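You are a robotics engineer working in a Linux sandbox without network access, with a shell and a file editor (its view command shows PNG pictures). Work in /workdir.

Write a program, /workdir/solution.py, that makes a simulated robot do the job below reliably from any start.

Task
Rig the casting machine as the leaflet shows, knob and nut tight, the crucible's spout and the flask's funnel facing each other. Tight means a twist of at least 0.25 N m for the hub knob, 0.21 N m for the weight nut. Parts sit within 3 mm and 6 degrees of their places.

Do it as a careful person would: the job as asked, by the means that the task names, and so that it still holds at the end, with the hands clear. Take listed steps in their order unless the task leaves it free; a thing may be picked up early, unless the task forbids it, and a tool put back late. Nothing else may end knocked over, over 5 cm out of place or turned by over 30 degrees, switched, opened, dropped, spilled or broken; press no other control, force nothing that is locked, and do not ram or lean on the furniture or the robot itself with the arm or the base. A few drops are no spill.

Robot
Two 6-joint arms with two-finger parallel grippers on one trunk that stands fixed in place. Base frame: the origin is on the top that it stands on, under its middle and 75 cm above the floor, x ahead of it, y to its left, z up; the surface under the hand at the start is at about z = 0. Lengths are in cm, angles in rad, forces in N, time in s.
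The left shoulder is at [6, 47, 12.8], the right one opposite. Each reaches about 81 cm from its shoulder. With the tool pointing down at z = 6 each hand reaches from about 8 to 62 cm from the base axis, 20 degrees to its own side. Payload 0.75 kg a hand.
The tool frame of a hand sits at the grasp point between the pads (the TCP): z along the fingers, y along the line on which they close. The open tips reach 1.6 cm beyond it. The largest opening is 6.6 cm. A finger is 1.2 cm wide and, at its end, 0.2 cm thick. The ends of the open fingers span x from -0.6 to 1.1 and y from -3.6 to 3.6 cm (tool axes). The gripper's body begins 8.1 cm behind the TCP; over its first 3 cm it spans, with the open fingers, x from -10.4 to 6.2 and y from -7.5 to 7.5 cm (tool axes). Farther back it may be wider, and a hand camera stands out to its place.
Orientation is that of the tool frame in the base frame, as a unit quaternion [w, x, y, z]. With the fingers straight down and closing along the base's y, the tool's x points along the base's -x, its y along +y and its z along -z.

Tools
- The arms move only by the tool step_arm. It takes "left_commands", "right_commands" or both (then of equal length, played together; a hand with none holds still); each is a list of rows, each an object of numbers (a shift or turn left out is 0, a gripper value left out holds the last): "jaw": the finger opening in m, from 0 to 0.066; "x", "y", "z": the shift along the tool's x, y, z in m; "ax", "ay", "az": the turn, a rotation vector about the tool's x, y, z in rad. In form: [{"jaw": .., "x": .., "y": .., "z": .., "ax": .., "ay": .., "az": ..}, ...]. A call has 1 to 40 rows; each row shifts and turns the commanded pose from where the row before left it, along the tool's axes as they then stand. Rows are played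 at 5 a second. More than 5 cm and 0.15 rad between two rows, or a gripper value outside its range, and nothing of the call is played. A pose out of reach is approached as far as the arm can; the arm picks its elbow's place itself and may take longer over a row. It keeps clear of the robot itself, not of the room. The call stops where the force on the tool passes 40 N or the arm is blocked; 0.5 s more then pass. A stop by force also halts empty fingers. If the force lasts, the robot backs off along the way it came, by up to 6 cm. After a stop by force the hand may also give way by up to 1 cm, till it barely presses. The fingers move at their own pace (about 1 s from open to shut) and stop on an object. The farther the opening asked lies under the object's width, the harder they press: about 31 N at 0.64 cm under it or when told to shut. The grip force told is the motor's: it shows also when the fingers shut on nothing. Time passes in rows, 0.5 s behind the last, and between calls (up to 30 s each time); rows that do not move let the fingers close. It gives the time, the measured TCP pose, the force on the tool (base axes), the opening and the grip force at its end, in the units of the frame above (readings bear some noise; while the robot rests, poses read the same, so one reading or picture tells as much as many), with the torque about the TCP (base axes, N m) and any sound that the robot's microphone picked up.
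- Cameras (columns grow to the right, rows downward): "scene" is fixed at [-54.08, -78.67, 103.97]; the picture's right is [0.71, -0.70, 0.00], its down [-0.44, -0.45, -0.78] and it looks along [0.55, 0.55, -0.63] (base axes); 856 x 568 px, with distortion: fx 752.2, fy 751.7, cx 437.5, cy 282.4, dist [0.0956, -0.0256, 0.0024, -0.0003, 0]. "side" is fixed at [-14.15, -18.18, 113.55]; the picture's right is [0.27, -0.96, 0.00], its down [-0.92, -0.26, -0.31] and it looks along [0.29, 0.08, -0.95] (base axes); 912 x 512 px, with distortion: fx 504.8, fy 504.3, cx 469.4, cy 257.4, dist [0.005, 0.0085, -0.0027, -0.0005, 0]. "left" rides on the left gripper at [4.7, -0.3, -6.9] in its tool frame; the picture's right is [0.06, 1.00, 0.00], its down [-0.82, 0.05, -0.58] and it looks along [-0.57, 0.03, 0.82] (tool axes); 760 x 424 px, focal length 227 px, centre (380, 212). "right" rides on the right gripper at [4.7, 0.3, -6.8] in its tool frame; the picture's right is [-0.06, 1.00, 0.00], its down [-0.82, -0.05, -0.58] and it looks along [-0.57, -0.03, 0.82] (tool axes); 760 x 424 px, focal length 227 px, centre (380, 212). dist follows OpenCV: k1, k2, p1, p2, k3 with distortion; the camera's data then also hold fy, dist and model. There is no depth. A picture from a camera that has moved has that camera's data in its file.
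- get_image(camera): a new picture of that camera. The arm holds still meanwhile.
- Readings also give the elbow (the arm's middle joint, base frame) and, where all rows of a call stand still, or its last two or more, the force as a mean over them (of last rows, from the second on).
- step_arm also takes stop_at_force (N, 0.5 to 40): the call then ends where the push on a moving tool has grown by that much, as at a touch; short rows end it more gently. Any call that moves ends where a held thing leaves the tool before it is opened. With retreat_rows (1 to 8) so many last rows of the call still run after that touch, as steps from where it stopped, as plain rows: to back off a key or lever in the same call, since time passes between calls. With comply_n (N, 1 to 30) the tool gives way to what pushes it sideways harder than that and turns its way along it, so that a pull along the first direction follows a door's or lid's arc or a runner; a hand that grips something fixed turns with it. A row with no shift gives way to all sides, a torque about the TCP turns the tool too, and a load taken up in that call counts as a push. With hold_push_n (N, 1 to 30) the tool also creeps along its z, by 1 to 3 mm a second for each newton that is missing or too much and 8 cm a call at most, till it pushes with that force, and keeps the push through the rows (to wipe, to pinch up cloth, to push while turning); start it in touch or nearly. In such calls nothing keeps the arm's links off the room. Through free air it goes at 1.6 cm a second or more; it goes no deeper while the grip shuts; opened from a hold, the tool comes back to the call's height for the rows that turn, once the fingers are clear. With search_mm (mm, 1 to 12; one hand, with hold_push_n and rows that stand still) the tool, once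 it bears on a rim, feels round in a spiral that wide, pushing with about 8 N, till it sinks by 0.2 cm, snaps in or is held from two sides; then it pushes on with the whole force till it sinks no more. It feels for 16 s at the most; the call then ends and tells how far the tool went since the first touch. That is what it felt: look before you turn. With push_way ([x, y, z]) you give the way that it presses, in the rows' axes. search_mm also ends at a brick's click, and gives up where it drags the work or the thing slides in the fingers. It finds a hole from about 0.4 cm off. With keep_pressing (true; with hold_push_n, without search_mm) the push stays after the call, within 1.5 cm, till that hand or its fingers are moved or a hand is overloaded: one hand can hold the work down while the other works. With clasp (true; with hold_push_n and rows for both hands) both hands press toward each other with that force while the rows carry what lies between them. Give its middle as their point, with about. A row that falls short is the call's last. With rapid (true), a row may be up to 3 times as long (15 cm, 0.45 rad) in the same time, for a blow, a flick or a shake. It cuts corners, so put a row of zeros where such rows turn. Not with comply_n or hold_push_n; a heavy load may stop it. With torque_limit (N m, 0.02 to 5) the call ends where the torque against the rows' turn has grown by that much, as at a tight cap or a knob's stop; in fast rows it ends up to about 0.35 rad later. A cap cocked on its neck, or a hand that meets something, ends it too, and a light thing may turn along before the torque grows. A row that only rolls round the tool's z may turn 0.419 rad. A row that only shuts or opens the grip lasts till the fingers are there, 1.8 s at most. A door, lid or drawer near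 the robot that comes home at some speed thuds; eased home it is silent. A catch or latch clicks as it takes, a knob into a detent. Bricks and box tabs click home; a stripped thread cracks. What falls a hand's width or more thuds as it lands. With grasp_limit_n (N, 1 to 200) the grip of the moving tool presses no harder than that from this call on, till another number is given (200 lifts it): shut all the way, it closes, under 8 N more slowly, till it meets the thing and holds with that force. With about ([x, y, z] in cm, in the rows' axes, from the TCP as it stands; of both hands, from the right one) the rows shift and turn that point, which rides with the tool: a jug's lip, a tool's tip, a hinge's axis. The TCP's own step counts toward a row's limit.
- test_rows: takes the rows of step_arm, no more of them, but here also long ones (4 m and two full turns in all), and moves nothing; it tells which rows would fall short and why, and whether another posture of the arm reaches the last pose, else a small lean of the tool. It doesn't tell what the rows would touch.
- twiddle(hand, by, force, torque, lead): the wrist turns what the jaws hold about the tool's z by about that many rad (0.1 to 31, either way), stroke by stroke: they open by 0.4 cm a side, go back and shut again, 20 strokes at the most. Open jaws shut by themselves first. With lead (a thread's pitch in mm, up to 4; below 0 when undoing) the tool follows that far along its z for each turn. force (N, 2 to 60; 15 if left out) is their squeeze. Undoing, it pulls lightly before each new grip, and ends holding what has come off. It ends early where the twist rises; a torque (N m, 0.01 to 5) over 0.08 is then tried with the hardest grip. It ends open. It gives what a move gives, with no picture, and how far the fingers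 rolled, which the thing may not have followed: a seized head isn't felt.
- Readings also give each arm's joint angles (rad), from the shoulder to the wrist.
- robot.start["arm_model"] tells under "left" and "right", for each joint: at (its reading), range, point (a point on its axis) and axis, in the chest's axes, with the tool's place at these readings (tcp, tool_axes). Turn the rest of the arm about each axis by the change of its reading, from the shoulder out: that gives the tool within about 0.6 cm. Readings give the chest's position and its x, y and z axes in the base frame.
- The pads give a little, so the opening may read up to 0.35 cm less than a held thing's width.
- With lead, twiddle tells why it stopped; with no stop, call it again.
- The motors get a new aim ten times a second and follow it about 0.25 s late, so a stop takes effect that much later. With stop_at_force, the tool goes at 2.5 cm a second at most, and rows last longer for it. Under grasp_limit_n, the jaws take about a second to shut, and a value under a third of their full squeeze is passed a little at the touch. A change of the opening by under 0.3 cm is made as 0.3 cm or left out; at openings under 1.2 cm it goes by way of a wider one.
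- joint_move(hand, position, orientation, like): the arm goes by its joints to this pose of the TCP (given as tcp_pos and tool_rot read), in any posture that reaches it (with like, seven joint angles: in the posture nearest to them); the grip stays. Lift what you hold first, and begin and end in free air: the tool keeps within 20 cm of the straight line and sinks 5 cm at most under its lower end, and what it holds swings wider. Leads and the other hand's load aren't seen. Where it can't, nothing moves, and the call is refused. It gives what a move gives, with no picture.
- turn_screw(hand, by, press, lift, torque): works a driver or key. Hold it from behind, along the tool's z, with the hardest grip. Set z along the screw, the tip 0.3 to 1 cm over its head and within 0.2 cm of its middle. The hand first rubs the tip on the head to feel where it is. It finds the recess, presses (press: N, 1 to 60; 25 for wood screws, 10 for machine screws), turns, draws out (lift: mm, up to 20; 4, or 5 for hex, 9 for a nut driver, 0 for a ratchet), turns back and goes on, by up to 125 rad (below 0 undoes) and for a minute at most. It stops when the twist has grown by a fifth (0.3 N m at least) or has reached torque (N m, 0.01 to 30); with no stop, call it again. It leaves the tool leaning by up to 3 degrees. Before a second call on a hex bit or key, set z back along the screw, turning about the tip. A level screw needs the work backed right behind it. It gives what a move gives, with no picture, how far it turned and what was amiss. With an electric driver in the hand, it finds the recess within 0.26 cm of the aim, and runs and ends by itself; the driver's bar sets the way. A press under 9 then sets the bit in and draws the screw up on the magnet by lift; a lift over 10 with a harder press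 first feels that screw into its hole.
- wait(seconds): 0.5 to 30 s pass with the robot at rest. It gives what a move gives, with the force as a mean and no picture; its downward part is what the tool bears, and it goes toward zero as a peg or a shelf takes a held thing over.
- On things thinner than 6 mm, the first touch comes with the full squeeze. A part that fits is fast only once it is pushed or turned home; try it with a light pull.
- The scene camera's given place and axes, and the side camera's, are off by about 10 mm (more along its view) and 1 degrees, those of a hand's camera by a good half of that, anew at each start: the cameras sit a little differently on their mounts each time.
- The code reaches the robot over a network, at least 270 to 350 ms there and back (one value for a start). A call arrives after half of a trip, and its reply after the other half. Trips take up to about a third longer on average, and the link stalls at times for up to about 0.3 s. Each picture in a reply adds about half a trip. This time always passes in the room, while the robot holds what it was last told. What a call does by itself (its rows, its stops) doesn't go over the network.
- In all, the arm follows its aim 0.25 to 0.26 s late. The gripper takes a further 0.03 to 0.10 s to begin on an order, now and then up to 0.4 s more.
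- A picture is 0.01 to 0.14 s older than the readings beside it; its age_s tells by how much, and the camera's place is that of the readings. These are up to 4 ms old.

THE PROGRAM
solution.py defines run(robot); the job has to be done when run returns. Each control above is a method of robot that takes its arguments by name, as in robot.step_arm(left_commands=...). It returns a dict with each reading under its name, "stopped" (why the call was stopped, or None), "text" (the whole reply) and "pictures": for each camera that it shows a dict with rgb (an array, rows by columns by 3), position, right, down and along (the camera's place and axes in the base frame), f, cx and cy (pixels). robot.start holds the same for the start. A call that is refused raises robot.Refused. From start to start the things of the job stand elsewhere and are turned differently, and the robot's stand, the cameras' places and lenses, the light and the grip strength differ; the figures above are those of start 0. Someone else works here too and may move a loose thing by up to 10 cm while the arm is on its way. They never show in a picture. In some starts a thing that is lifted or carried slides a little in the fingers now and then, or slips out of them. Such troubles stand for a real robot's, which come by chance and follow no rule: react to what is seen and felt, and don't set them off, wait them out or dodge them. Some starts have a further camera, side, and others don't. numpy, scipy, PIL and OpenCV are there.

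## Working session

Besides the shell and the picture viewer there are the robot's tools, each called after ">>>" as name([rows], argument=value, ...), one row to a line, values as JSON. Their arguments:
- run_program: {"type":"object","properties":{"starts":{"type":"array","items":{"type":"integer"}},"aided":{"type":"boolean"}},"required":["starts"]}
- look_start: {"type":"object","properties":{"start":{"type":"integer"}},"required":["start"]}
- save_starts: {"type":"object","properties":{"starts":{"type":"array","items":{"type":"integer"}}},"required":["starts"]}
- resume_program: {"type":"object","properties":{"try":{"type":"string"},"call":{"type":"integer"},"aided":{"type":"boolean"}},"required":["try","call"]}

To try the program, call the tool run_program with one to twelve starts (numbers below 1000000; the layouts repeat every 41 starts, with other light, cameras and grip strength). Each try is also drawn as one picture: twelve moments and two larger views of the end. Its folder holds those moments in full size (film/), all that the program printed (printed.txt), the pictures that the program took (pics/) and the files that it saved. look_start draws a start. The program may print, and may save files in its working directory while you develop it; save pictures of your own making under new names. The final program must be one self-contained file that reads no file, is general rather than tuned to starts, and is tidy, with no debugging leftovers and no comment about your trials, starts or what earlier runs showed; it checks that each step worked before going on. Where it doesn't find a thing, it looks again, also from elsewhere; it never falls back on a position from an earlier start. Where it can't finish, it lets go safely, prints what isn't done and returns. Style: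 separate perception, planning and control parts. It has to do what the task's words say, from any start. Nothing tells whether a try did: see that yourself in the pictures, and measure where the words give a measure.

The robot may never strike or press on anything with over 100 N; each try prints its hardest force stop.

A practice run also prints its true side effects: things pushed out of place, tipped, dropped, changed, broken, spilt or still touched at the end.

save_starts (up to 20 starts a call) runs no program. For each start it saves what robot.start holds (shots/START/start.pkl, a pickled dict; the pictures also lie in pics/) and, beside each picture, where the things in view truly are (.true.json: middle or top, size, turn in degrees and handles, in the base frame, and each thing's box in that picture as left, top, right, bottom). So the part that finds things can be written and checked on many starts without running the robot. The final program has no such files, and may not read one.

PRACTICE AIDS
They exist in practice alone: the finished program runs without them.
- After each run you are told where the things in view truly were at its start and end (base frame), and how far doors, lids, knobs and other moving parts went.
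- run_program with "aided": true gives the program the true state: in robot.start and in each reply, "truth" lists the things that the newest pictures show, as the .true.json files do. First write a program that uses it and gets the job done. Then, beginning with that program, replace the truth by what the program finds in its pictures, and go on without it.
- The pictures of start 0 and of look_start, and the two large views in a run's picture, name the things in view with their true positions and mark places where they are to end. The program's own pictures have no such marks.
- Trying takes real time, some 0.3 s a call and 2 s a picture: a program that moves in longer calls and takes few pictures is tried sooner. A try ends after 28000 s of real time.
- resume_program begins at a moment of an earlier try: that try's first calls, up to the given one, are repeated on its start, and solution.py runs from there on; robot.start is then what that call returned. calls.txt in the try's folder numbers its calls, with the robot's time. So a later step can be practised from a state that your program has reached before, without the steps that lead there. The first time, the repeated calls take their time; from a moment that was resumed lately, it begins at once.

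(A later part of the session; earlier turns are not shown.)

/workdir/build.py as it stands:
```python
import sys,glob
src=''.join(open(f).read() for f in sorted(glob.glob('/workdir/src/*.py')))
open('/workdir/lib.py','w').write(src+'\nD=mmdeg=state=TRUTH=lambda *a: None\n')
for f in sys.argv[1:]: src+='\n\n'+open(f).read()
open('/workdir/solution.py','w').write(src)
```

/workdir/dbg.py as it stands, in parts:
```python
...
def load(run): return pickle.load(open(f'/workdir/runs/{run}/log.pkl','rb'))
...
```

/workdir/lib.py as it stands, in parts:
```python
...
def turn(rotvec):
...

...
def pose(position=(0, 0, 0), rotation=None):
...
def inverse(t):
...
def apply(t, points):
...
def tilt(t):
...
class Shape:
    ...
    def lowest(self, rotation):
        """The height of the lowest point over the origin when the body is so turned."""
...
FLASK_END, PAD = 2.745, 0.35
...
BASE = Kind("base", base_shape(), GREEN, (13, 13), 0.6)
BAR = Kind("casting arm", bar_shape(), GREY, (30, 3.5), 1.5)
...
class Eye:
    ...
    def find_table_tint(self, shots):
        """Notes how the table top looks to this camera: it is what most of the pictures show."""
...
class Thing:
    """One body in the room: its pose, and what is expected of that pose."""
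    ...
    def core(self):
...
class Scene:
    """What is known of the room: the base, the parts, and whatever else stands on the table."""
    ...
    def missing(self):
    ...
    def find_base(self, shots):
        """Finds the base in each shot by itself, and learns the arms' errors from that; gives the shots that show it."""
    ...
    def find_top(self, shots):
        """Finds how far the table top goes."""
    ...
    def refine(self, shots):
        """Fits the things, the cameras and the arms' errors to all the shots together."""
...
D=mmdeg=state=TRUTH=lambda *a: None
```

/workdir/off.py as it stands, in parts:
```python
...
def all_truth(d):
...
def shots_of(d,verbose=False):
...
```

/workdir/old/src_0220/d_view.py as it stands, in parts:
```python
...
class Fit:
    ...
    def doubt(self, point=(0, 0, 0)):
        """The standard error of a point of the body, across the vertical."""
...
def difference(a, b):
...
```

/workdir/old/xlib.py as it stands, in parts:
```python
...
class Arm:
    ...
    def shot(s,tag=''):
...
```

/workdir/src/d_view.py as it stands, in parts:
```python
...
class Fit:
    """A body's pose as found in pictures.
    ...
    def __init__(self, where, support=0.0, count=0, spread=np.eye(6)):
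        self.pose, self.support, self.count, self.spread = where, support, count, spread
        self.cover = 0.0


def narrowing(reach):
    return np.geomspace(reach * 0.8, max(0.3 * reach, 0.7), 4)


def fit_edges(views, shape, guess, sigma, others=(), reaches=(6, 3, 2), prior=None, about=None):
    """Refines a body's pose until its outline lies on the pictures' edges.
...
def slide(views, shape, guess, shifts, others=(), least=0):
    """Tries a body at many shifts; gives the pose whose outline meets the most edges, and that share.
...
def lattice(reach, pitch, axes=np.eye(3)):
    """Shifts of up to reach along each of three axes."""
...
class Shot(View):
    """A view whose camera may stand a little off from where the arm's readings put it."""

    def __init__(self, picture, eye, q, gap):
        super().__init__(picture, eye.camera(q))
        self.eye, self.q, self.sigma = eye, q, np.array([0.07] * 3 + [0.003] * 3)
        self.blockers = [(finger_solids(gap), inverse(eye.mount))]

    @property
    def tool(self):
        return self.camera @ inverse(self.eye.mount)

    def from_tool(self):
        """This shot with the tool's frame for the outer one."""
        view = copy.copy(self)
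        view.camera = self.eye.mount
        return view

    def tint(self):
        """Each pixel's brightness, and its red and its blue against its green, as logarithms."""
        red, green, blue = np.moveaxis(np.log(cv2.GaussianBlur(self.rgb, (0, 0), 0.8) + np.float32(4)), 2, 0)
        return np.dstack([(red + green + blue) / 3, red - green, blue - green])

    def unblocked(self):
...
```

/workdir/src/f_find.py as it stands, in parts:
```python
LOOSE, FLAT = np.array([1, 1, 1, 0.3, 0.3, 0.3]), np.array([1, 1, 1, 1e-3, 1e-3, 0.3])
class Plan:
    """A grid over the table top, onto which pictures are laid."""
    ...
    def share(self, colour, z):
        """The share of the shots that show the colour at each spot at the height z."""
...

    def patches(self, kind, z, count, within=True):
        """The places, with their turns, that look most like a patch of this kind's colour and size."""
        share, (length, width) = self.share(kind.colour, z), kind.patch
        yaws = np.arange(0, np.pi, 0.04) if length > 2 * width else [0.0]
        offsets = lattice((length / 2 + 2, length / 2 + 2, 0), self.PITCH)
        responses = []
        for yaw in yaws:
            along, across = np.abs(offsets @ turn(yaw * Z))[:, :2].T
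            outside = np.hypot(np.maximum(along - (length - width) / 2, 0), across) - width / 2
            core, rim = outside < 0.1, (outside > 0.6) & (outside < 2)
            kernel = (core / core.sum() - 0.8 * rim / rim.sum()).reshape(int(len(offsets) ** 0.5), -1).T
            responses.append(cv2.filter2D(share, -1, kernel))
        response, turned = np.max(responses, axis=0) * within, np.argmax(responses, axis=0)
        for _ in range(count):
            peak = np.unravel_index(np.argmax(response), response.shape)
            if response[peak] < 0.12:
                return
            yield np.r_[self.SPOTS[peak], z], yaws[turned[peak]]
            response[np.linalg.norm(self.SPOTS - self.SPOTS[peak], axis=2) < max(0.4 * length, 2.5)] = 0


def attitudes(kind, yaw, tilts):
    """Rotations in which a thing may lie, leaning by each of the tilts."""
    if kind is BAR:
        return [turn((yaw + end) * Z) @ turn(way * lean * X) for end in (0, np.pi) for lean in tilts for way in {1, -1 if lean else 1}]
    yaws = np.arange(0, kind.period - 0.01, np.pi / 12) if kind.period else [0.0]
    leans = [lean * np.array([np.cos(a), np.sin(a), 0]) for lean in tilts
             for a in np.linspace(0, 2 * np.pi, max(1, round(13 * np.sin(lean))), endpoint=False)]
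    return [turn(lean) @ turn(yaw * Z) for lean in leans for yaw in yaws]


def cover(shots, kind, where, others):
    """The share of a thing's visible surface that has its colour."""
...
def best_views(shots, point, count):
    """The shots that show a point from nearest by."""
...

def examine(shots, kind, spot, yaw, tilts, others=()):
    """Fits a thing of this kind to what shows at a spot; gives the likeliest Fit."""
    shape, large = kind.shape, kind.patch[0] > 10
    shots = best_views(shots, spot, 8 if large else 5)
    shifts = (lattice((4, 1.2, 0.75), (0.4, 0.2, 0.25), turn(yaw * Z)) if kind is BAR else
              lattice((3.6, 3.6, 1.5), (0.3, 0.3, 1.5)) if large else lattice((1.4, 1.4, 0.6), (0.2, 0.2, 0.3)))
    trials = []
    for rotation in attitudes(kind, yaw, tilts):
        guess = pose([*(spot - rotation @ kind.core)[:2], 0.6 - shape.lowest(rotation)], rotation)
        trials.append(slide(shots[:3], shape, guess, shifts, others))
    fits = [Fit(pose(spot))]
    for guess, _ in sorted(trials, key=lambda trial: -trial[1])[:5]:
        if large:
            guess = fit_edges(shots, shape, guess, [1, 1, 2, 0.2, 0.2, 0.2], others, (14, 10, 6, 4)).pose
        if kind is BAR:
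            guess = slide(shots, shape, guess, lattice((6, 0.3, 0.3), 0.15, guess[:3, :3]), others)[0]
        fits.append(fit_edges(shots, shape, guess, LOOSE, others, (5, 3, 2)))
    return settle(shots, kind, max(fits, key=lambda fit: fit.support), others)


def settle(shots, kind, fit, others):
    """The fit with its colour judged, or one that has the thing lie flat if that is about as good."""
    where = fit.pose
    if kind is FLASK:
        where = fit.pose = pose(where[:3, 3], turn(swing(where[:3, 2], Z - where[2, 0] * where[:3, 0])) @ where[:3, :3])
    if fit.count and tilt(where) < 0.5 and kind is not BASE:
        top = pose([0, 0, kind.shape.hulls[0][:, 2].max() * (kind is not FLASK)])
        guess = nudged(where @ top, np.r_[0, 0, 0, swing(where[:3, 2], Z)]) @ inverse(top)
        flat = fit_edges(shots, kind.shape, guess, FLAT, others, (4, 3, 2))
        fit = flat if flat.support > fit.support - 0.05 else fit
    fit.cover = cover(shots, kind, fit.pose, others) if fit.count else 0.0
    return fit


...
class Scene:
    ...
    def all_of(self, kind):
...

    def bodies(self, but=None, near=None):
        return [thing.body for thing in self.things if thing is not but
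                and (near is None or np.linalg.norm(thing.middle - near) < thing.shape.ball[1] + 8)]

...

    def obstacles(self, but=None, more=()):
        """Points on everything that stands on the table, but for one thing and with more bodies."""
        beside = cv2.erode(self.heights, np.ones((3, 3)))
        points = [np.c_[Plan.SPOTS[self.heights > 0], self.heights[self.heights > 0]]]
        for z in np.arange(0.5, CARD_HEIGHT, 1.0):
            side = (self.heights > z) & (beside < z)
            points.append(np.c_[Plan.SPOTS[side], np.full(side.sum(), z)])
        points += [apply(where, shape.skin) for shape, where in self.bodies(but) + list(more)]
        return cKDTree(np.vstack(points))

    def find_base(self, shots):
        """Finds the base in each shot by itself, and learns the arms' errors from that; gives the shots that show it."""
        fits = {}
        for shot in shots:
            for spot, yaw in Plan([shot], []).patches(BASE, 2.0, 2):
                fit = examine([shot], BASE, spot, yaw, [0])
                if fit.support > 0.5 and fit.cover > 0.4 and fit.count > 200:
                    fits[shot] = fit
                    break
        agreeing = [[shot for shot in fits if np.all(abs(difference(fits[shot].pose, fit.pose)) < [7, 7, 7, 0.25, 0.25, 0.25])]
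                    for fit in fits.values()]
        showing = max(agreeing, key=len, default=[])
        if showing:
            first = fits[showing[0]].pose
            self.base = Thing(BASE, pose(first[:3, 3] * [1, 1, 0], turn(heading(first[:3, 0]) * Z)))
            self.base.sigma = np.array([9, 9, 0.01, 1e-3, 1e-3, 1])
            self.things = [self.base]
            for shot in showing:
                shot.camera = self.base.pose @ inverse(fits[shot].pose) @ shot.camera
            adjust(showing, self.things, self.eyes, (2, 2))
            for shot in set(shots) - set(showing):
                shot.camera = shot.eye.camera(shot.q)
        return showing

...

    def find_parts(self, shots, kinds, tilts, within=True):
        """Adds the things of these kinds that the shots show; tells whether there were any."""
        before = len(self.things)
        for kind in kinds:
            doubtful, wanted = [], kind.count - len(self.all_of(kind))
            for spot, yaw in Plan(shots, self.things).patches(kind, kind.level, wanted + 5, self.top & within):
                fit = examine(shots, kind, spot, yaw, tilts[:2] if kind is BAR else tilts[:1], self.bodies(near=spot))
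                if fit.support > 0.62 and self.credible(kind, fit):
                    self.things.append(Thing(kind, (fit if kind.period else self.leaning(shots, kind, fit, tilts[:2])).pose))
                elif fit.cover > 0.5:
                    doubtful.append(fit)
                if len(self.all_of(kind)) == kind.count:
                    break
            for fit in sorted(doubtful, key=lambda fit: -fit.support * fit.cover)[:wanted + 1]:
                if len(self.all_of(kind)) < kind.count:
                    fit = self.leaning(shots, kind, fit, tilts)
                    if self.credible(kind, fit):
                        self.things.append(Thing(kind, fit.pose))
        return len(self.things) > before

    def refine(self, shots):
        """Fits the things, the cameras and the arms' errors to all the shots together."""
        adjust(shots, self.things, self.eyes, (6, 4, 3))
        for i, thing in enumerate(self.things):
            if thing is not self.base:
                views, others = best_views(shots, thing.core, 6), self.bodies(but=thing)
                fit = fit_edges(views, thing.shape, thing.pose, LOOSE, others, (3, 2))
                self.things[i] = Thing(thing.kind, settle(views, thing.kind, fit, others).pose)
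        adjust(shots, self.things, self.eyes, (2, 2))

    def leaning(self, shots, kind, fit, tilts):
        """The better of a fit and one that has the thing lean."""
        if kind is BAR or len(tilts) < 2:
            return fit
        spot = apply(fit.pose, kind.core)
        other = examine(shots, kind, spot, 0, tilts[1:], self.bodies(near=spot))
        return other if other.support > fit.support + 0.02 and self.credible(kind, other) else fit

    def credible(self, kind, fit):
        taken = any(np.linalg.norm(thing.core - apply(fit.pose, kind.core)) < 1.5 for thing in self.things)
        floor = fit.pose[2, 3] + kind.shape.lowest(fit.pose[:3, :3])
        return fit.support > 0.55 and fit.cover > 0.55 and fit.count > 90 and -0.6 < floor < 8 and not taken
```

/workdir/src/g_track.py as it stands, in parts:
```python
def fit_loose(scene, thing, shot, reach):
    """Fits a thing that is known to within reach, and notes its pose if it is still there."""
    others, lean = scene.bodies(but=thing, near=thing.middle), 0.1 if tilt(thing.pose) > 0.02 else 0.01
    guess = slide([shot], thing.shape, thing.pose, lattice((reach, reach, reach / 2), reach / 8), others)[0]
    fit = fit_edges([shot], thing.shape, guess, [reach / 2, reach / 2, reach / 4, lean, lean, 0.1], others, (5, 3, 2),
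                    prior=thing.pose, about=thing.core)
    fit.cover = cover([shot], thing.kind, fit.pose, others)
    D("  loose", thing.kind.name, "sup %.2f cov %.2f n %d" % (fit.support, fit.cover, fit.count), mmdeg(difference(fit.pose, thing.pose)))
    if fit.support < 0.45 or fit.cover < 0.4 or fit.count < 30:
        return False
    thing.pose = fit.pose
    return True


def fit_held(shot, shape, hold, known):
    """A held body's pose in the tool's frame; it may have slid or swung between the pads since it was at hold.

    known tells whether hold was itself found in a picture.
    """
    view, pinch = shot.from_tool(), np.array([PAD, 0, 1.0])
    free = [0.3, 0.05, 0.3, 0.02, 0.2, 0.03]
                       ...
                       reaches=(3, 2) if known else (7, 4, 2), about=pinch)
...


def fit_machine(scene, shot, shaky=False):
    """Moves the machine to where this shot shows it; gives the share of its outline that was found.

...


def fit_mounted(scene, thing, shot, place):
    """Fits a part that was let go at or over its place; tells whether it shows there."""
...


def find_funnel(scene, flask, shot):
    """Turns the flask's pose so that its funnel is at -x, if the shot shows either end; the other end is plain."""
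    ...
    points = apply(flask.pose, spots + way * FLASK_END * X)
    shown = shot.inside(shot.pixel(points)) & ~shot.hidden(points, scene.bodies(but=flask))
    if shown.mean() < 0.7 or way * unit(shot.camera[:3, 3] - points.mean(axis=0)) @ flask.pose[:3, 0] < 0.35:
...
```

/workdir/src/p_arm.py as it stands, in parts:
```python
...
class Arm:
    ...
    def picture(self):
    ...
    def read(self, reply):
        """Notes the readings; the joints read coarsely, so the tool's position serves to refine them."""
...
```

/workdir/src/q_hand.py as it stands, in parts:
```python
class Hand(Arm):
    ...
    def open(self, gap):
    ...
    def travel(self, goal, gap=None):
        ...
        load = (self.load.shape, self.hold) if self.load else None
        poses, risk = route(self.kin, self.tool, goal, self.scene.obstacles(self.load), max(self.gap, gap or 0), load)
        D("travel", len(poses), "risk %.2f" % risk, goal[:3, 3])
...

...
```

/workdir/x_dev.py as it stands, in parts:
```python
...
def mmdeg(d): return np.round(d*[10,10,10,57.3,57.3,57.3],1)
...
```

View /tmp/m.png

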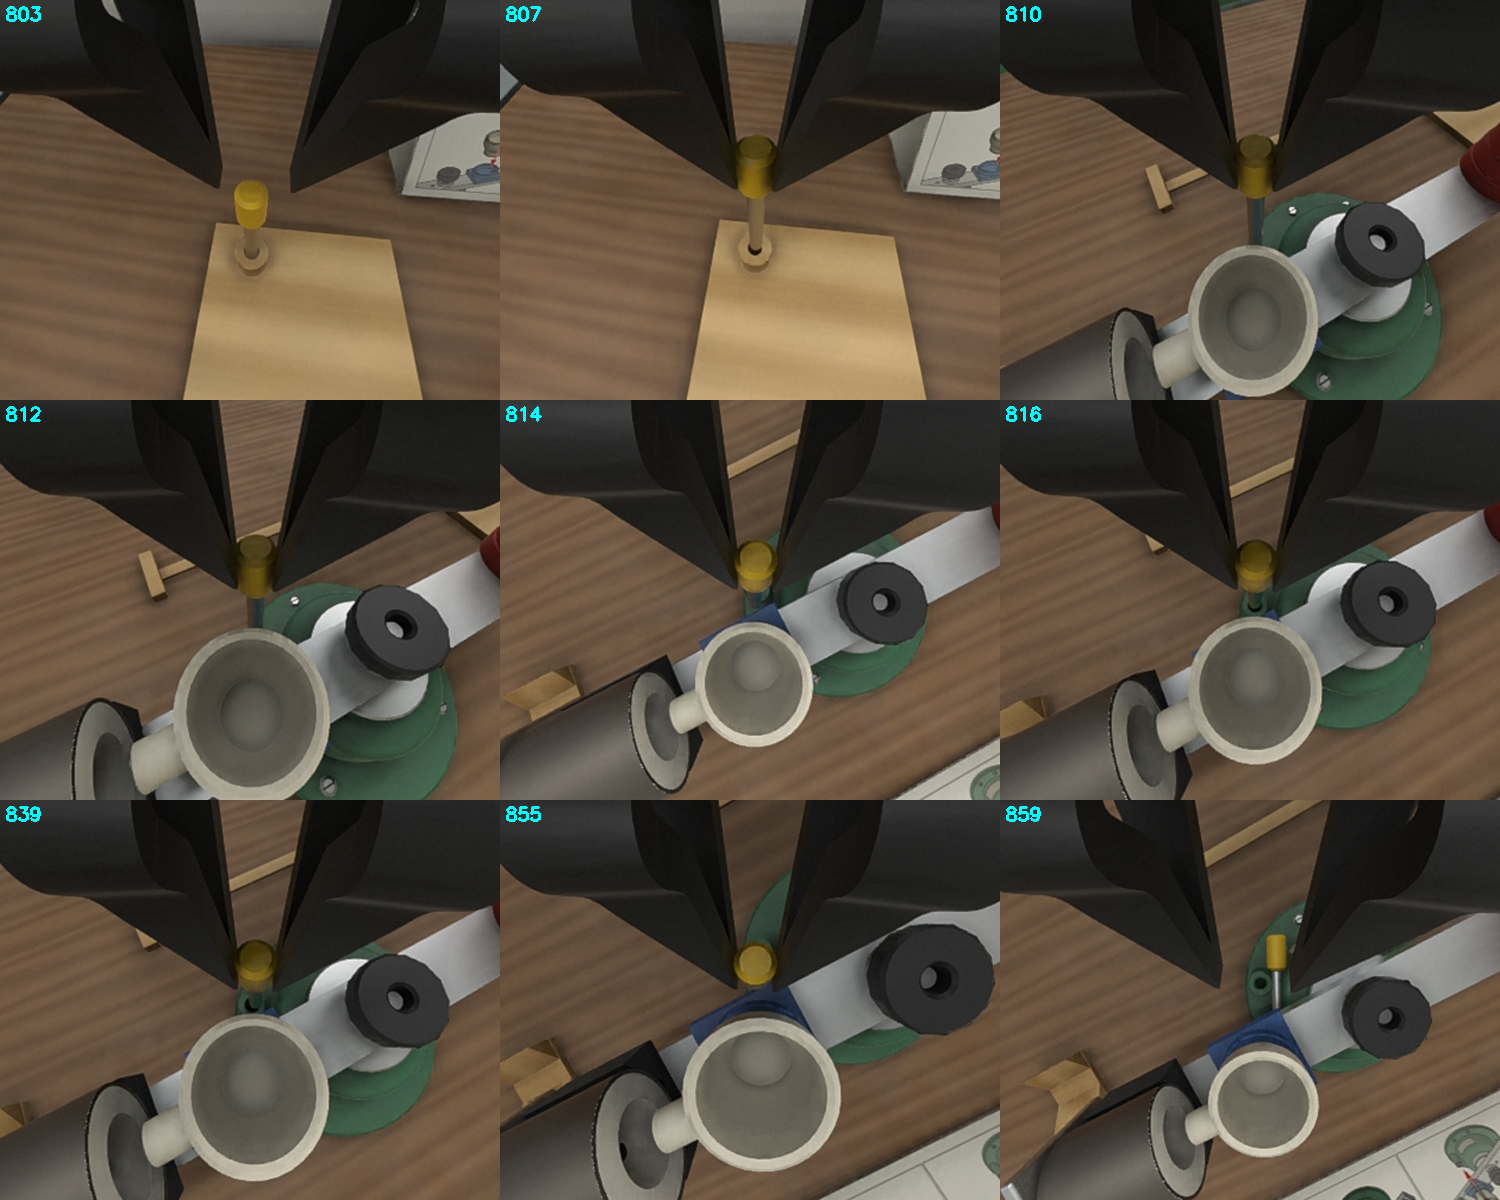

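View /workdir/runs/025_start10/film.png

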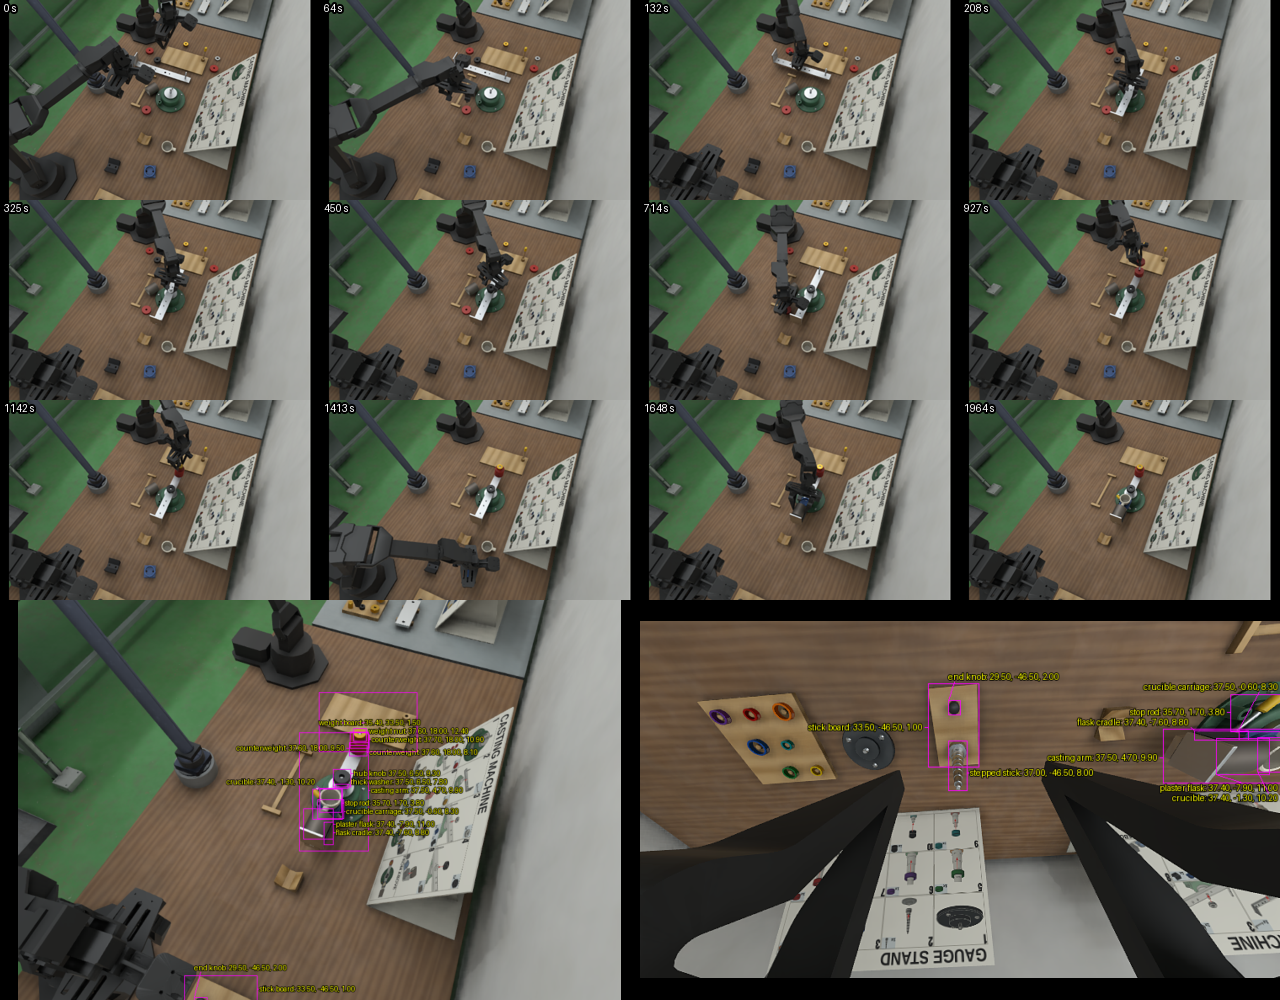

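```bash
cd /workdir
cp -r src old/src_ctx5 && python3 - <<'EOF'
import re
def sub(path, old, new, count=1):
    s=open(path).read()
    assert s.count(old)>=1, (path, old)
    open(path,'w').write(s.replace(old,new) if count==0 else s.replace(old,new,count))

# ---- Fit.evidence
sub('src/d_view.py','''        self.cover = 0.0

''','''        self.cover = 0.0

    @property
    def evidence(self):
        """How many more outline points lie on an edge than would by chance."""
        return (self.support - 0.35) * self.count

''')

# ---- obstacles with a list of things left out
sub('src/f_find.py','''    def bodies(self, but=None, near=None):
        return [thing.body for thing in self.things if thing is not but
''','''    def bodies(self, but=(), near=None):
        return [thing.body for thing in self.things if thing not in but
''')
sub('src/f_find.py','''    def obstacles(self, but=None, more=()):
        """Points on everything that stands on the table, but for one thing and with more bodies."""''','''    def obstacles(self, but=(), more=()):
        """Points on everything that stands on the table, but for some things and with more bodies."""''')
sub('src/f_find.py','self.bodies(but=thing)','self.bodies(but=[thing])')
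sub('src/g_track.py','but=thing','but=[thing]',0)
sub('src/g_track.py','but=flask','but=[flask]',0)
sub('src/q_hand.py','self.scene.obstacles(self.load)','self.scene.obstacles([self.load])')

# ---- search at other heights
sub('src/f_find.py','''        guess = pose([*(spot - rotation @ kind.core)[:2], 0.6 - shape.lowest(rotation)], rotation)
        trials.append(slide(shots[:3], shape, guess, shifts, others))''','''        origin = spot - rotation @ kind.core
        height = max(origin[2] + kind.core[2] - kind.level, -shape.lowest(rotation)) if raised else -shape.lowest(rotation)
        trials.append(slide(shots[:3], shape, pose([*origin[:2], height + 0.6], rotation), shifts, others))''')
sub('src/f_find.py','''def examine(shots, kind, spot, yaw, tilts, others=()):
    """Fits a thing of this kind to what shows at a spot; gives the likeliest Fit."""''','''def examine(shots, kind, spot, yaw, tilts, others=(), raised=False):
    """Fits a thing of this kind to what shows at a spot, on the table unless it is raised; gives the likeliest Fit."""''')
sub('src/f_find.py','''    def find_parts(self, shots, kinds, tilts, within=True):
        """Adds the things of these kinds that the shots show; tells whether there were any."""''','''    def find_parts(self, shots, kinds, tilts, within=True, level=None):
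        """Adds the things of these kinds that the shots show, on the table or at a level; tells whether there were any."""''')
sub('src/f_find.py','''.patches(kind, kind.level, wanted + 5, self.top & within):
                fit = examine(shots, kind, spot, yaw, tilts[:2] if kind is BAR else tilts[:1], self.bodies(near=spot))
                if fit.support > 0.62 and self.credible(kind, fit):
                    self.things.append(Thing(kind, (fit if kind.period else self.leaning(shots, kind, fit, tilts[:2])).pose))
                elif fit.cover > 0.5:
                    doubtful.append(fit)
                if len(self.all_of(kind)) == kind.count:
                    break
            for fit in sorted(doubtful, key=lambda fit: -fit.support * fit.cover)[:wanted + 1]:
                if len(self.all_of(kind)) < kind.count:
                    fit = self.leaning(shots, kind, fit, tilts)
''','''.patches(kind, level or kind.level, wanted + 5, self.top & within):
                fit = examine(shots, kind, spot, yaw, tilts[:2] if kind is BAR else tilts[:1], self.bodies(near=spot), level)
                if fit.support > 0.62 and self.credible(kind, fit):
                    self.things.append(Thing(kind, (fit if kind.period else self.leaning(shots, kind, fit, tilts[:2], level)).pose))
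                elif fit.cover > 0.5 or level:
                    doubtful.append((fit, spot))
                if len(self.all_of(kind)) == kind.count:
                    break
            for fit, spot in (doubtful if level else sorted(doubtful, key=lambda pair: -pair[0].support * pair[0].cover))[:wanted + 1]:
                if len(self.all_of(kind)) < kind.count:
                    fit = self.leaning(shots, kind, fit, tilts, level, spot if level else None)
''')
sub('src/f_find.py','''    def leaning(self, shots, kind, fit, tilts):''','''    def leaning(self, shots, kind, fit, tilts, level, spot=None):''')
sub('src/f_find.py','''        spot = apply(fit.pose, kind.core)
        other = examine(shots, kind, spot, 0, tilts[1:], self.bodies(near=spot))''','''        spot = apply(fit.pose, kind.core) if spot is None else spot
        other = examine(shots, kind, spot, 0, tilts[1:], self.bodies(near=spot), level)''')
sub('src/f_find.py','-0.6 < floor < 8 and','-0.6 < floor < 14 and')

# ---- held fit
s=open('src/g_track.py').read()
a=s.index('def fit_held'); b=s.index('def fit_machine')
s=s[:a]+'''def fit_held(scene, thing, shot, holds, known):
    """A held thing's pose in the tool's frame; it was at one of holds, but may have slid or swung between the pads.

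    known tells whether that hold was itself found in a picture.
    """
    view, shape, pinch = shot.from_tool(), thing.shape, np.array([PAD, 0, 1.0])
    others = [(body, inverse(shot.tool) @ where) for body, where in scene.bodies([thing], near=shot.tool[:3, 3])]
    sigma, reaches = ([0.03] * 3 + [0.01] * 3, (3, 2)) if known else ([0.15, 0.08, 0.1, 0.02, 0.05, 0.03], (7, 4, 2))
    steady = max((fit_edges([view], shape, hold, sigma, others, reaches, about=pinch) for hold in holds), key=evidence)
    swings = [pose(pinch, turn(angle * Y)) @ pose(-pinch) @ holds[-1] for angle in np.arange(-0.6, 0.61, 0.1)]
    trials = [slide([view], shape, guess, lattice((1.2, 0.1, 1.2), 0.08), others, min(steady.count / 2, 60)) for guess in swings]
    moved = max((fit_edges([view], shape, guess, [0.3, 0.05, 0.3, 0.02, 0.2, 0.03], others, (4, 3, 2), about=pinch)
                 for guess, _ in sorted(trials, key=lambda trial: -trial[1])[:3]), key=evidence)
    D("  held sup %.2f n %d" % (steady.support, steady.count), mmdeg(difference(steady.pose, holds[0])), "moved %.2f n %d" % (moved.support, moved.count), mmdeg(difference(moved.pose, holds[0])))
    return moved if evidence(moved) > evidence(steady) + 0.05 * steady.count + 3 else steady


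'''+s[b:]
a=s.index('def fit_mounted'); b=s.index('def find_funnel')
s=s[:a]+'''def fit_mounted(scene, thing, shots, place):
    """Fits a part that was let go at or over its place; tells whether it shows there."""
    others = scene.bodies(but=[thing], near=thing.middle)
    guesses = [place, thing.pose, slide(shots, thing.shape, place, lattice((0.4, 0.4, 2), 0.08) + [0, 0, 1.5], others)[0]]
    fits = [fit_edges(shots, thing.shape, guess, [0.15, 0.15, 0.15, 0.05, 0.05, 0.05], others, (5, 3, 2)) for guess in guesses]
    fit = max(fits, key=lambda found: found.support + 0.04 * (found is fits[0]))
    fit.cover = cover(shots, thing.kind, fit.pose, others)
    D("  mounted", thing.kind.name, "cov %.2f" % fit.cover, [("%.2f" % f.support, f.count, mmdeg(difference(f.pose, place))) for f in fits])
    if fit.support < 0.42 or fit.cover < 0.3:
        return False
    thing.pose = fit.pose
    return True


'''+s[b:]
open('src/g_track.py','w').write(s)
sub('src/d_view.py','''
    @property
    def evidence(self):
        """How many more outline points lie on an edge than would by chance."""
        return (self.support - 0.35) * self.count

''','''

def evidence(fit):
    """How many more of a fit's outline points lie on an edge than would by chance."""
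    return (fit.support - 0.35) * fit.count

''')
EOF
sed -n '/^class Fit/,/^def narrowing/p' src/d_view.py
```

```text
class Fit:
    """A body's pose as found in pictures.

    support is the share of its visible outline that lies on an edge, count the number of outline
    points, spread the covariance of a nudge to the pose, and cover the share that has the right colour.
    """

    def __init__(self, where, support=0.0, count=0, spread=np.eye(6)):
        self.pose, self.support, self.count, self.spread = where, support, count, spread
        self.cover = 0.0


def evidence(fit):
    """How many more of a fit's outline points lie on an edge than would by chance."""
    return (fit.support - 0.35) * fit.count


def narrowing(reach):
```

```bash
cd /workdir && cat offdet.py off.py && python3 - <<'EOF'
s=open('src/f_find.py').read()
a=s.index('    def patches'); b=s.index('def attitudes')
s=s[:a]+'''    def patches(self, kind, levels, count, within=True):
        """The places, with their turns, that look most like a patch of this kind's colour and size at one of the levels."""
        length, width = kind.patch
        yaws = np.arange(0, np.pi, 0.04) if length > 2 * width else [0.0]
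        offsets = lattice((length / 2 + 2, length / 2 + 2, 0), self.PITCH)
        shares, responses = [self.share(kind.colour, z) for z in levels], []
        for yaw in yaws:
            along, across = np.abs(offsets @ turn(yaw * Z))[:, :2].T
            outside = np.hypot(np.maximum(along - (length - width) / 2, 0), across) - width / 2
            core, rim = outside < 0.1, (outside > 0.6) & (outside < 2)
            kernel = (core / core.sum() - 0.8 * rim / rim.sum()).reshape(int(len(offsets) ** 0.5), -1).T
            responses += [cv2.filter2D(share, -1, kernel) for share in shares]
        response, best = np.max(responses, axis=0) * within, np.argmax(responses, axis=0)
        for _ in range(count):
            peak = np.unravel_index(np.argmax(response), response.shape)
            if response[peak] < 0.12:
                return
            yield np.r_[self.SPOTS[peak], levels[best[peak] % len(levels)]], yaws[best[peak] // len(levels)]
            response[np.linalg.norm(self.SPOTS - self.SPOTS[peak], axis=2) < max(0.4 * length, 2.5)] = 0


'''+s[b:]
a=s.index('def examine'); b=s.index('def settle')
s=s[:a]+'''def examine(shots, kind, spot, yaw, tilts, others=()):
    """Fits a thing of this kind to what shows at a spot; gives the likeliest Fit."""
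    shape, large = kind.shape, kind.patch[0] > 10
    shots, rise = best_views(shots, spot, 8 if large else 5), 0.76 if spot[2] == kind.level else 1.51
    shifts = (lattice((4, 1.2, rise), (0.4, 0.2, 0.25), turn(yaw * Z)) if kind is BAR else
              lattice((3.6, 3.6, rise), (0.3, 0.3, 1.5)) if large else lattice((1.4, 1.4, rise), (0.2, 0.2, 0.3)))
    trials = []
    for rotation in attitudes(kind, yaw, tilts):
        x, y, z = spot - rotation @ kind.core
        trials.append(slide(shots[:3], shape, pose([x, y, max(0.6 - shape.lowest(rotation), z - 1.2)], rotation), shifts, others))
    fits = [Fit(pose(spot))]
    for guess, _ in sorted(trials, key=lambda trial: -trial[1])[:5]:
        if large:
            guess = fit_edges(shots, shape, guess, [1, 1, 2, 0.2, 0.2, 0.2], others, (14, 10, 6, 4)).pose
        if kind is BAR:
            guess = slide(shots, shape, guess, lattice((6, 0.3, 0.3), 0.15, guess[:3, :3]), others)[0]
        fits.append(fit_edges(shots, shape, guess, LOOSE, others, (5, 3, 2)))
    return settle(shots, kind, max(fits, key=lambda fit: fit.support), others)


'''+s[b:]
s=s.replace("patches(BASE, 2.0, 2)","patches(BASE, [2.0], 2)")
a=s.index('    def find_parts'); b=s.index('    def refine')
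s=s[:a]+'''    def find_parts(self, shots, kinds, tilts, within=True, levels=()):
        """Adds the things of these kinds that the shots show, on the table or at the levels; tells whether there were any."""
        before = len(self.things)
        for kind in kinds:
            doubtful, wanted = [], kind.count - len(self.all_of(kind))
            for spot, yaw in Plan(shots, self.things).patches(kind, [kind.level, *levels], wanted + 5, self.top & within):
                fit = examine(shots, kind, spot, yaw, tilts[:2] if kind is BAR else tilts[:1], self.bodies(near=spot))
                if fit.support > 0.62 and self.credible(kind, fit):
                    self.things.append(Thing(kind, (fit if kind.period else self.leaning(shots, kind, fit, spot, tilts[:2])).pose))
                elif fit.cover > 0.5 or levels:
                    doubtful.append((fit, spot, 0 if levels else -fit.support * fit.cover))
                if len(self.all_of(kind)) == kind.count:
                    break
            for fit, spot, _ in sorted(doubtful, key=lambda doubt: doubt[2])[:wanted + 1]:
                if len(self.all_of(kind)) < kind.count:
                    fit = self.leaning(shots, kind, fit, spot, tilts)
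                    if self.credible(kind, fit):
                        self.things.append(Thing(kind, fit.pose))
        return len(self.things) > before

'''+s[b:]
a=s.index('    def leaning'); b=s.index('    def credible')
s=s[:a]+'''    def leaning(self, shots, kind, fit, spot, tilts):
        """The better of a fit and one that has the thing lean."""
        if kind is BAR or len(tilts) < 2:
            return fit
        other = examine(shots, kind, spot, 0, tilts[1:], self.bodies(near=spot))
        return other if other.support > fit.support + 0.02 and self.credible(kind, other) else fit

'''+s[b:]
open('src/f_find.py','w').write(s)
EOF
python3 build.py x_dev.py
```

```text
from off import *
import sys,resource
for s in map(int,sys.argv[1:]) if len(sys.argv)>1 else RUNS:
    t0=time.time(); d=load('010_start%d'%s); eyes,shots=shots_of(d); T=all_truth(d)
    for E in eyes.values(): E.find_table_tint([v for v in shots if v.eye is E])
    S=Scene(list(eyes.values())); sh=S.find_base(shots); S.find_top(shots)
    print(s,'base',S.base.pose[:2,3],'%.0f'%np.degrees(heading(S.base.pose[:3,0])),[shots.index(v) for v in sh],'%.1fs'%(time.time()-t0))
    for k in range(3):
        new=S.find_parts(shots,S.missing(),[0,0.35,0.7,1.1,1.57] if k else [0,0.35])
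        if not new and k: break
        S.refine(shots)
        S.missing() and print('   missing',[k.name for k in S.missing()],'%.1fs'%(time.time()-t0))
    out=[]
    for th in S.things[1:]:
        t,e=truth_of(T,th.kind,th.pose); F=fit_edges(best_views(shots,th.middle,5),th.shape,th.pose,[.1]*3+[.1]*3,S.bodies(th),reaches=(2,))
        dy=wrap((heading(th.pose[:3,0])-np.radians(t['yaw']))*2*np.pi/th.kind.period)*th.kind.period/2/np.pi if th.kind.period and t else 0
        bad=e>0.9 or abs(dy)>0.05 or (th.kind is not FLASK and abs(np.degrees(tilt(th.pose))-t['tilt'])>4)
        out.append('%s%s %.2f'%('!!' if bad else '',th.kind.name.split()[-1][:5],F.support)+(' e%.1f dy%.0f tilt%.0f/%s'%(e,np.degrees(dy),np.degrees(tilt(th.pose)),t and t['tilt']) if bad else ''))
    print('   ',', '.join(out),'%.0fs'%(time.time()-t0))
    t1=time.time(); H=clutter(shots,S.things,S.top); print('  clutter %.1fs'%(time.time()-t1))
    im=cv2.applyColorMap((np.sqrt(H/27)*255).astype(np.uint8),cv2.COLORMAP_TURBO); im[H==0]=40
    for th in S.things:
        ij=((apply(th.pose,th.shape.skin)[:,:2]-Plan.LOW)/Plan.PITCH).round().astype(int).clip(0,np.array(H.shape)-1); im[ij[:,0],ij[:,1]]=im[ij[:,0],ij[:,1]]//2+127
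    cv2.imwrite('/tmp/h%d.png'%s,cv2.resize(im[::-1,::-1],None,fx=2,fy=2,interpolation=0))
print(resource.getrusage(0).ru_maxrss/1e3)
# offline helpers on survey logs
from dbg import *
import time,types
SH=dict(base=base_shape(),bar=bar_shape(),washer=washer_shape(),weight=weight_shape(),knob=knob_shape(),nut=nut_shape(),carriage=carriage_shape(),cradle=cradle_shape(),flask=flask_shape(),crucible=crucible_shape(),rod=rod_shape())
names={'casting arm':'bar','thick washer':'washer','counterweight':'weight','hub knob':'knob','weight nut':'nut','stop rod':'rod','flask cradle':'cradle','plaster flask':'flask','crucible carriage':'carriage','crucible':'crucible'}
def all_truth(d):
    out={}
    for T in [d['start']['truth']]+[e['truth'] for e in d['log'] if e.get('truth')]:
        for t in T: out[(t['name'],)+tuple(np.round(np.array(t['centre'])/1.5) if t['name']=='counterweight' else ())]=t
    return list(out.values())
def truth_pose(t):
    c=np.array(t['centre'],float); R=Rz(t['yaw']); o=c-[0,0,t['size'][2]/2]; n=names.get(t['name'])
    if n=='crucible': o-=R[:,0]*0.75
    if n=='bar': o-=R[:,0]*1.8
    if n=='flask': o=c
    return pose(o,R)
def nominal_mount(start,side):
    p=start['pictures'][side]; kin=Kinematics(start,side)
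    q=np.array(start[side+'_joint angles'])[Kinematics.JOINTS]
    cam=pose(p['position'],Rotation.from_matrix(np.column_stack([p['right'],p['down'],p['along']])).as_matrix())
    return inverse(kin.forward(q)[0])@cam
def shots_of(d,verbose=False):
    eyes={}; shots=[]
    for side in('left','right'):
        E=eyes[side]=Eye(Kinematics(d['start'],side),nominal_mount(d['start'],side)); m0=E.mount
        es=[e for e in d['log'] if e['side']==side and e['tag']=='survey']
        F=E.find_mount([e['pic'] for e in es],np.mean([e['r'][side+'_finger_gap'] for e in es]))
        if verbose: print(side,'mount %.2f'%F.support,difference(E.mount,m0)*[1,1,1,57,57,57],np.sqrt(np.diag(F.spread))*[1,1,1,57,57,57])
        for e in es: shots.append(Shot(e['pic'],E,np.array(e['r'][side+'_joint angles'])[Kinematics.JOINTS],6.6))
    return eyes,shots
RUNS=[0,2,3,5,6,10,11,15,16,22,29]
KIND=dict(base=BASE,bar=BAR,washer=WASHER,weight=WEIGHT,knob=KNOB,nut=NUT,carriage=CARRIAGE,cradle=CRADLE,flask=FLASK,crucible=CRUCIBLE,rod=ROD)
def truth_of(T,kind,p):
    c=[t for t in T if KIND.get(names.get(t['name'])) is kind]
    if not c: return None,99
    m=apply(p,kind.shape.ball[0]); t=min(c,key=lambda t:np.linalg.norm(m-t['centre'])); return t,np.linalg.norm(m-t['centre'])
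```

```bash
cd /workdir && sed -i 's/S.bodies(th)/S.bodies([th])/' offdet.py && (./py offdet.py 0 2 3 5 6 > /tmp/o1.txt & ./py offdet.py 10 11 15 16 22 29 > /tmp/o2.txt; wait) ; cat /tmp/o1.txt /tmp/o2.txt | grep -v clutter | cut -c1-230; cat offplan.py
```

```text
0 base [37.09  6.63] -90 [0, 1, 2, 3, 8, 10, 11] 6.4s
   missing ['hub knob'] 13.7s
    arm 0.91, weigh 0.82, weigh 0.82, weigh 0.83, carri 0.78, rod 0.69, nut 0.73, cruci 0.74, cradl 0.79, flask 0.65, washe 0.83, knob 0.65 16s
2 base [32.88 11.68] -90 [0, 2, 3, 4, 10, 11, 12] 3.0s
    arm 0.87, weigh 0.81, weigh 0.82, weigh 0.86, carri 0.81, rod 0.65, nut 0.79, cruci 0.75, cradl 0.79, knob 0.69, flask 0.70, washe 0.87 8s
3 base [38.07 -3.47] -90 [0, 2, 3, 8, 10, 11] 4.8s
   missing ['stop rod'] 11.2s
    arm 0.84, weigh 0.80, weigh 0.83, weigh 0.82, carri 0.80, nut 0.83, cruci 0.76, cradl 0.70, knob 0.69, flask 0.61, washe 0.84, rod 0.60 13s
5 base [38.38  6.76] -90 [0, 1, 2, 3, 8, 10, 11] 4.4s
    arm 0.84, weigh 0.80, weigh 0.74, weigh 0.71, carri 0.80, rod 0.61, !!nut 0.68 e0.8 dy0 tilt4/0, cruci 0.70, cradl 0.74, knob 0.64, !!flask 0.65 e0.9 dy-0 tilt3/0, washe 0.90 11s
6 base [37.69  6.13] -90 [0, 1, 2, 3, 8, 10, 11, 12] 5.0s
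   missing ['weight nut', 'cradle', 'flask'] 14.0s
    arm 0.84, weigh 0.78, weigh 0.83, weigh 0.83, carri 0.82, rod 0.69, cruci 0.66, knob 0.67, washe 0.86, nut 0.64, cradl 0.82, flask 0.67 17s
327.972
10 base [37.92  6.51] -90 [0, 1, 2, 3, 4, 8, 10, 11] 5.3s
    arm 0.89, weigh 0.80, weigh 0.82, weigh 0.85, carri 0.78, rod 0.64, nut 0.75, cruci 0.69, cradl 0.69, knob 0.69, flask 0.64, washe 0.79 14s
11 base [37.78  1.78] -90 [0, 1, 2, 3, 4, 8, 10, 11, 12] 4.8s
   missing ['stop rod'] 10.6s
    arm 0.80, weigh 0.80, weigh 0.81, weigh 0.83, carri 0.82, nut 0.76, cruci 0.77, cradl 0.74, knob 0.70, flask 0.65, washe 0.93, rod 0.60 13s
15 base [38.37 -3.47] -90 [0, 1, 2, 3, 8, 9, 10, 11] 4.6s
   missing ['weight nut'] 10.6s
    arm 0.85, weigh 0.85, weigh 0.83, weigh 0.79, carri 0.79, rod 0.62, cruci 0.75, cradl 0.76, knob 0.71, flask 0.67, washe 0.93, nut 0.71 13s
16 base [37.43  6.39] -90 [0, 2, 3, 8, 10, 11, 12] 4.5s
   missing ['flask'] 11.4s
    arm 0.85, weigh 0.81, weigh 0.82, weigh 0.78, carri 0.79, rod 0.68, nut 0.73, cruci 0.76, cradl 0.82, knob 0.75, washe 0.93, flask 0.65 15s
22 base [32.93  6.35] -90 [0, 2, 3, 8, 10, 11, 12] 3.6s
    arm 0.87, weigh 0.83, weigh 0.81, weigh 0.83, carri 0.81, rod 0.72, nut 0.83, cruci 0.76, cradl 0.81, knob 0.68, flask 0.67, washe 0.91 10s
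29 base [37.9  26.32] -89 [0, 3, 6, 10, 12] 4.7s
   missing ['crucible', 'cradle', 'flask'] 14.1s
   missing ['crucible', 'flask'] 25.7s
    arm 0.87, weigh 0.82, weigh 0.83, weigh 0.84, carri 0.77, rod 0.65, nut 0.77, knob 0.72, washe 0.89, cradl 0.72 35s
339.392
# planner on cached survey scenes: plays the whole plan
from offscene import *
def play(S,s):
    P=Planner(S); out=[]; t0=time.time()
    for st in STEPS:
        for k in range(4):
            m=P.choose(st)
            out.append('%s%s%.0f%s'%(st.kind.name.split()[-1][:4],'>' if m.spot is not None else ' ',min(m.cost,999),'' if m.way[0]==0 else '(%.0f,%.0f)'%(np.degrees(PITCHES[m.way[0]]),np.degrees(ROLLS[m.way[0]]))))
            if m.spot is None or m.cost>200: break
            m.thing.pose=m.spot
        m.thing.pose=P.target(st,m.angle or 0); S.mounted[st]=m.thing
    print(s,' '.join(out),'%.0fs'%(time.time()-t0),flush=True)
if __name__=='__main__':
    for s in map(int,sys.argv[1:]): play(scene_of(s),s)
```

```bash
cd /workdir && cat > /tmp/t.py <<'EOF'
from off import *
import lib
d=load('010_start29'); eyes,shots=shots_of(d); T=all_truth(d)
for t in T:
    if t['name'] in ('crucible','plaster flask','flask cradle'): print(t['name'],t['centre'],t['yaw'],t['tilt'])
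for E in eyes.values(): E.find_table_tint([v for v in shots if v.eye is E])
S=Scene(list(eyes.values())); sh=S.find_base(shots); S.find_top(shots)
S.find_parts(shots,S.missing(),[0,.35]); S.refine(shots)
old=lib.examine
def spy(shots,kind,spot,yaw,tilts,others=()):
    f=old(shots,kind,spot,yaw,tilts,others); print(kind.name,spot,len(tilts),'sup %.2f cov %.2f n %d'%(f.support,f.cover,f.count),f.pose[:3,3],'%.2f'%tilt(f.pose)); return f
lib.examine=spy
S.find_parts(shots,S.missing(),[0,.35,.7,1.1,1.57])
EOF
./py /tmp/t.py
```

```text
flask cradle [10.0, -9.5, 1.4] 98.0 0
plaster flask [42.5, 3.9, 2.5] 142.0 0
crucible [35.3, -15.4, 1.9] -115.0 0
crucible [ 36.5 -15.    3. ] 1 sup 0.55 cov 1.00 n 833 [ 36.65 -14.86  -0.05] 0.00
crucible [42.5  5.   3. ] 1 sup 0.16 cov 0.95 n 890 [44.    3.55  0.88] 0.00
crucible [ 10.5 -10.    3. ] 1 sup 0.23 cov 0.93 n 734 [ 10.93 -10.74  -0.26] 0.00
crucible [44.5  3.   3. ] 1 sup 0.17 cov 0.88 n 852 [44.4   3.16  0.42] 0.00
crucible [ 38.  -26.5   3. ] 1 sup 0.27 cov 0.60 n 752 [ 38.2  -26.04  -0.67] 0.00
crucible [ -4.5 -66.5   3. ] 1 sup 0.20 cov 1.00 n 187 [ -5.93 -67.48   0.84] 0.16
crucible [ 36.5 -15.    3. ] 4 sup 0.55 cov 1.00 n 833 [ 36.65 -14.86  -0.05] 0.00
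crucible [ 10.5 -10.    3. ] 4 sup 0.34 cov 0.88 n 371 [ 12.97 -10.8    1.9 ] 1.15
cradle [ 10.5 -10.    1.4] 1 sup 0.67 cov 0.96 n 860 [10.83 -9.96 -0.  ] 0.00
flask [ 36.5 -15.    2.8] 1 sup 0.29 cov 0.81 n 551 [ 36.95 -15.48   2.15] 0.00
flask [43.   4.5  2.8] 1 sup 0.48 cov 0.88 n 595 [43.28  4.01  2.42] 0.00
flask [ -4.5 -65.5   2.8] 1 sup 0.19 cov 1.00 n 213 [ -6.3  -66.1    3.08] 0.00
flask [45.   3.   2.8] 1 sup 0.51 cov 0.92 n 595 [43.39  3.87  2.4 ] 0.00
flask [53.5 31.5  2.8] 1 sup 0.37 cov 0.97 n 480 [54.08 30.77  3.  ] 0.00
flask [ 37.5 -43.5   2.8] 1 sup 0.23 cov 0.84 n 452 [ 38.43 -42.73   2.06] 0.00
flask [45.   3.   2.8] 4 sup 0.51 cov 0.92 n 596 [43.39  3.87  2.4 ] 0.00
flask [43.   4.5  2.8] 4 sup 0.48 cov 0.88 n 594 [43.28  4.01  2.42] 0.00
```

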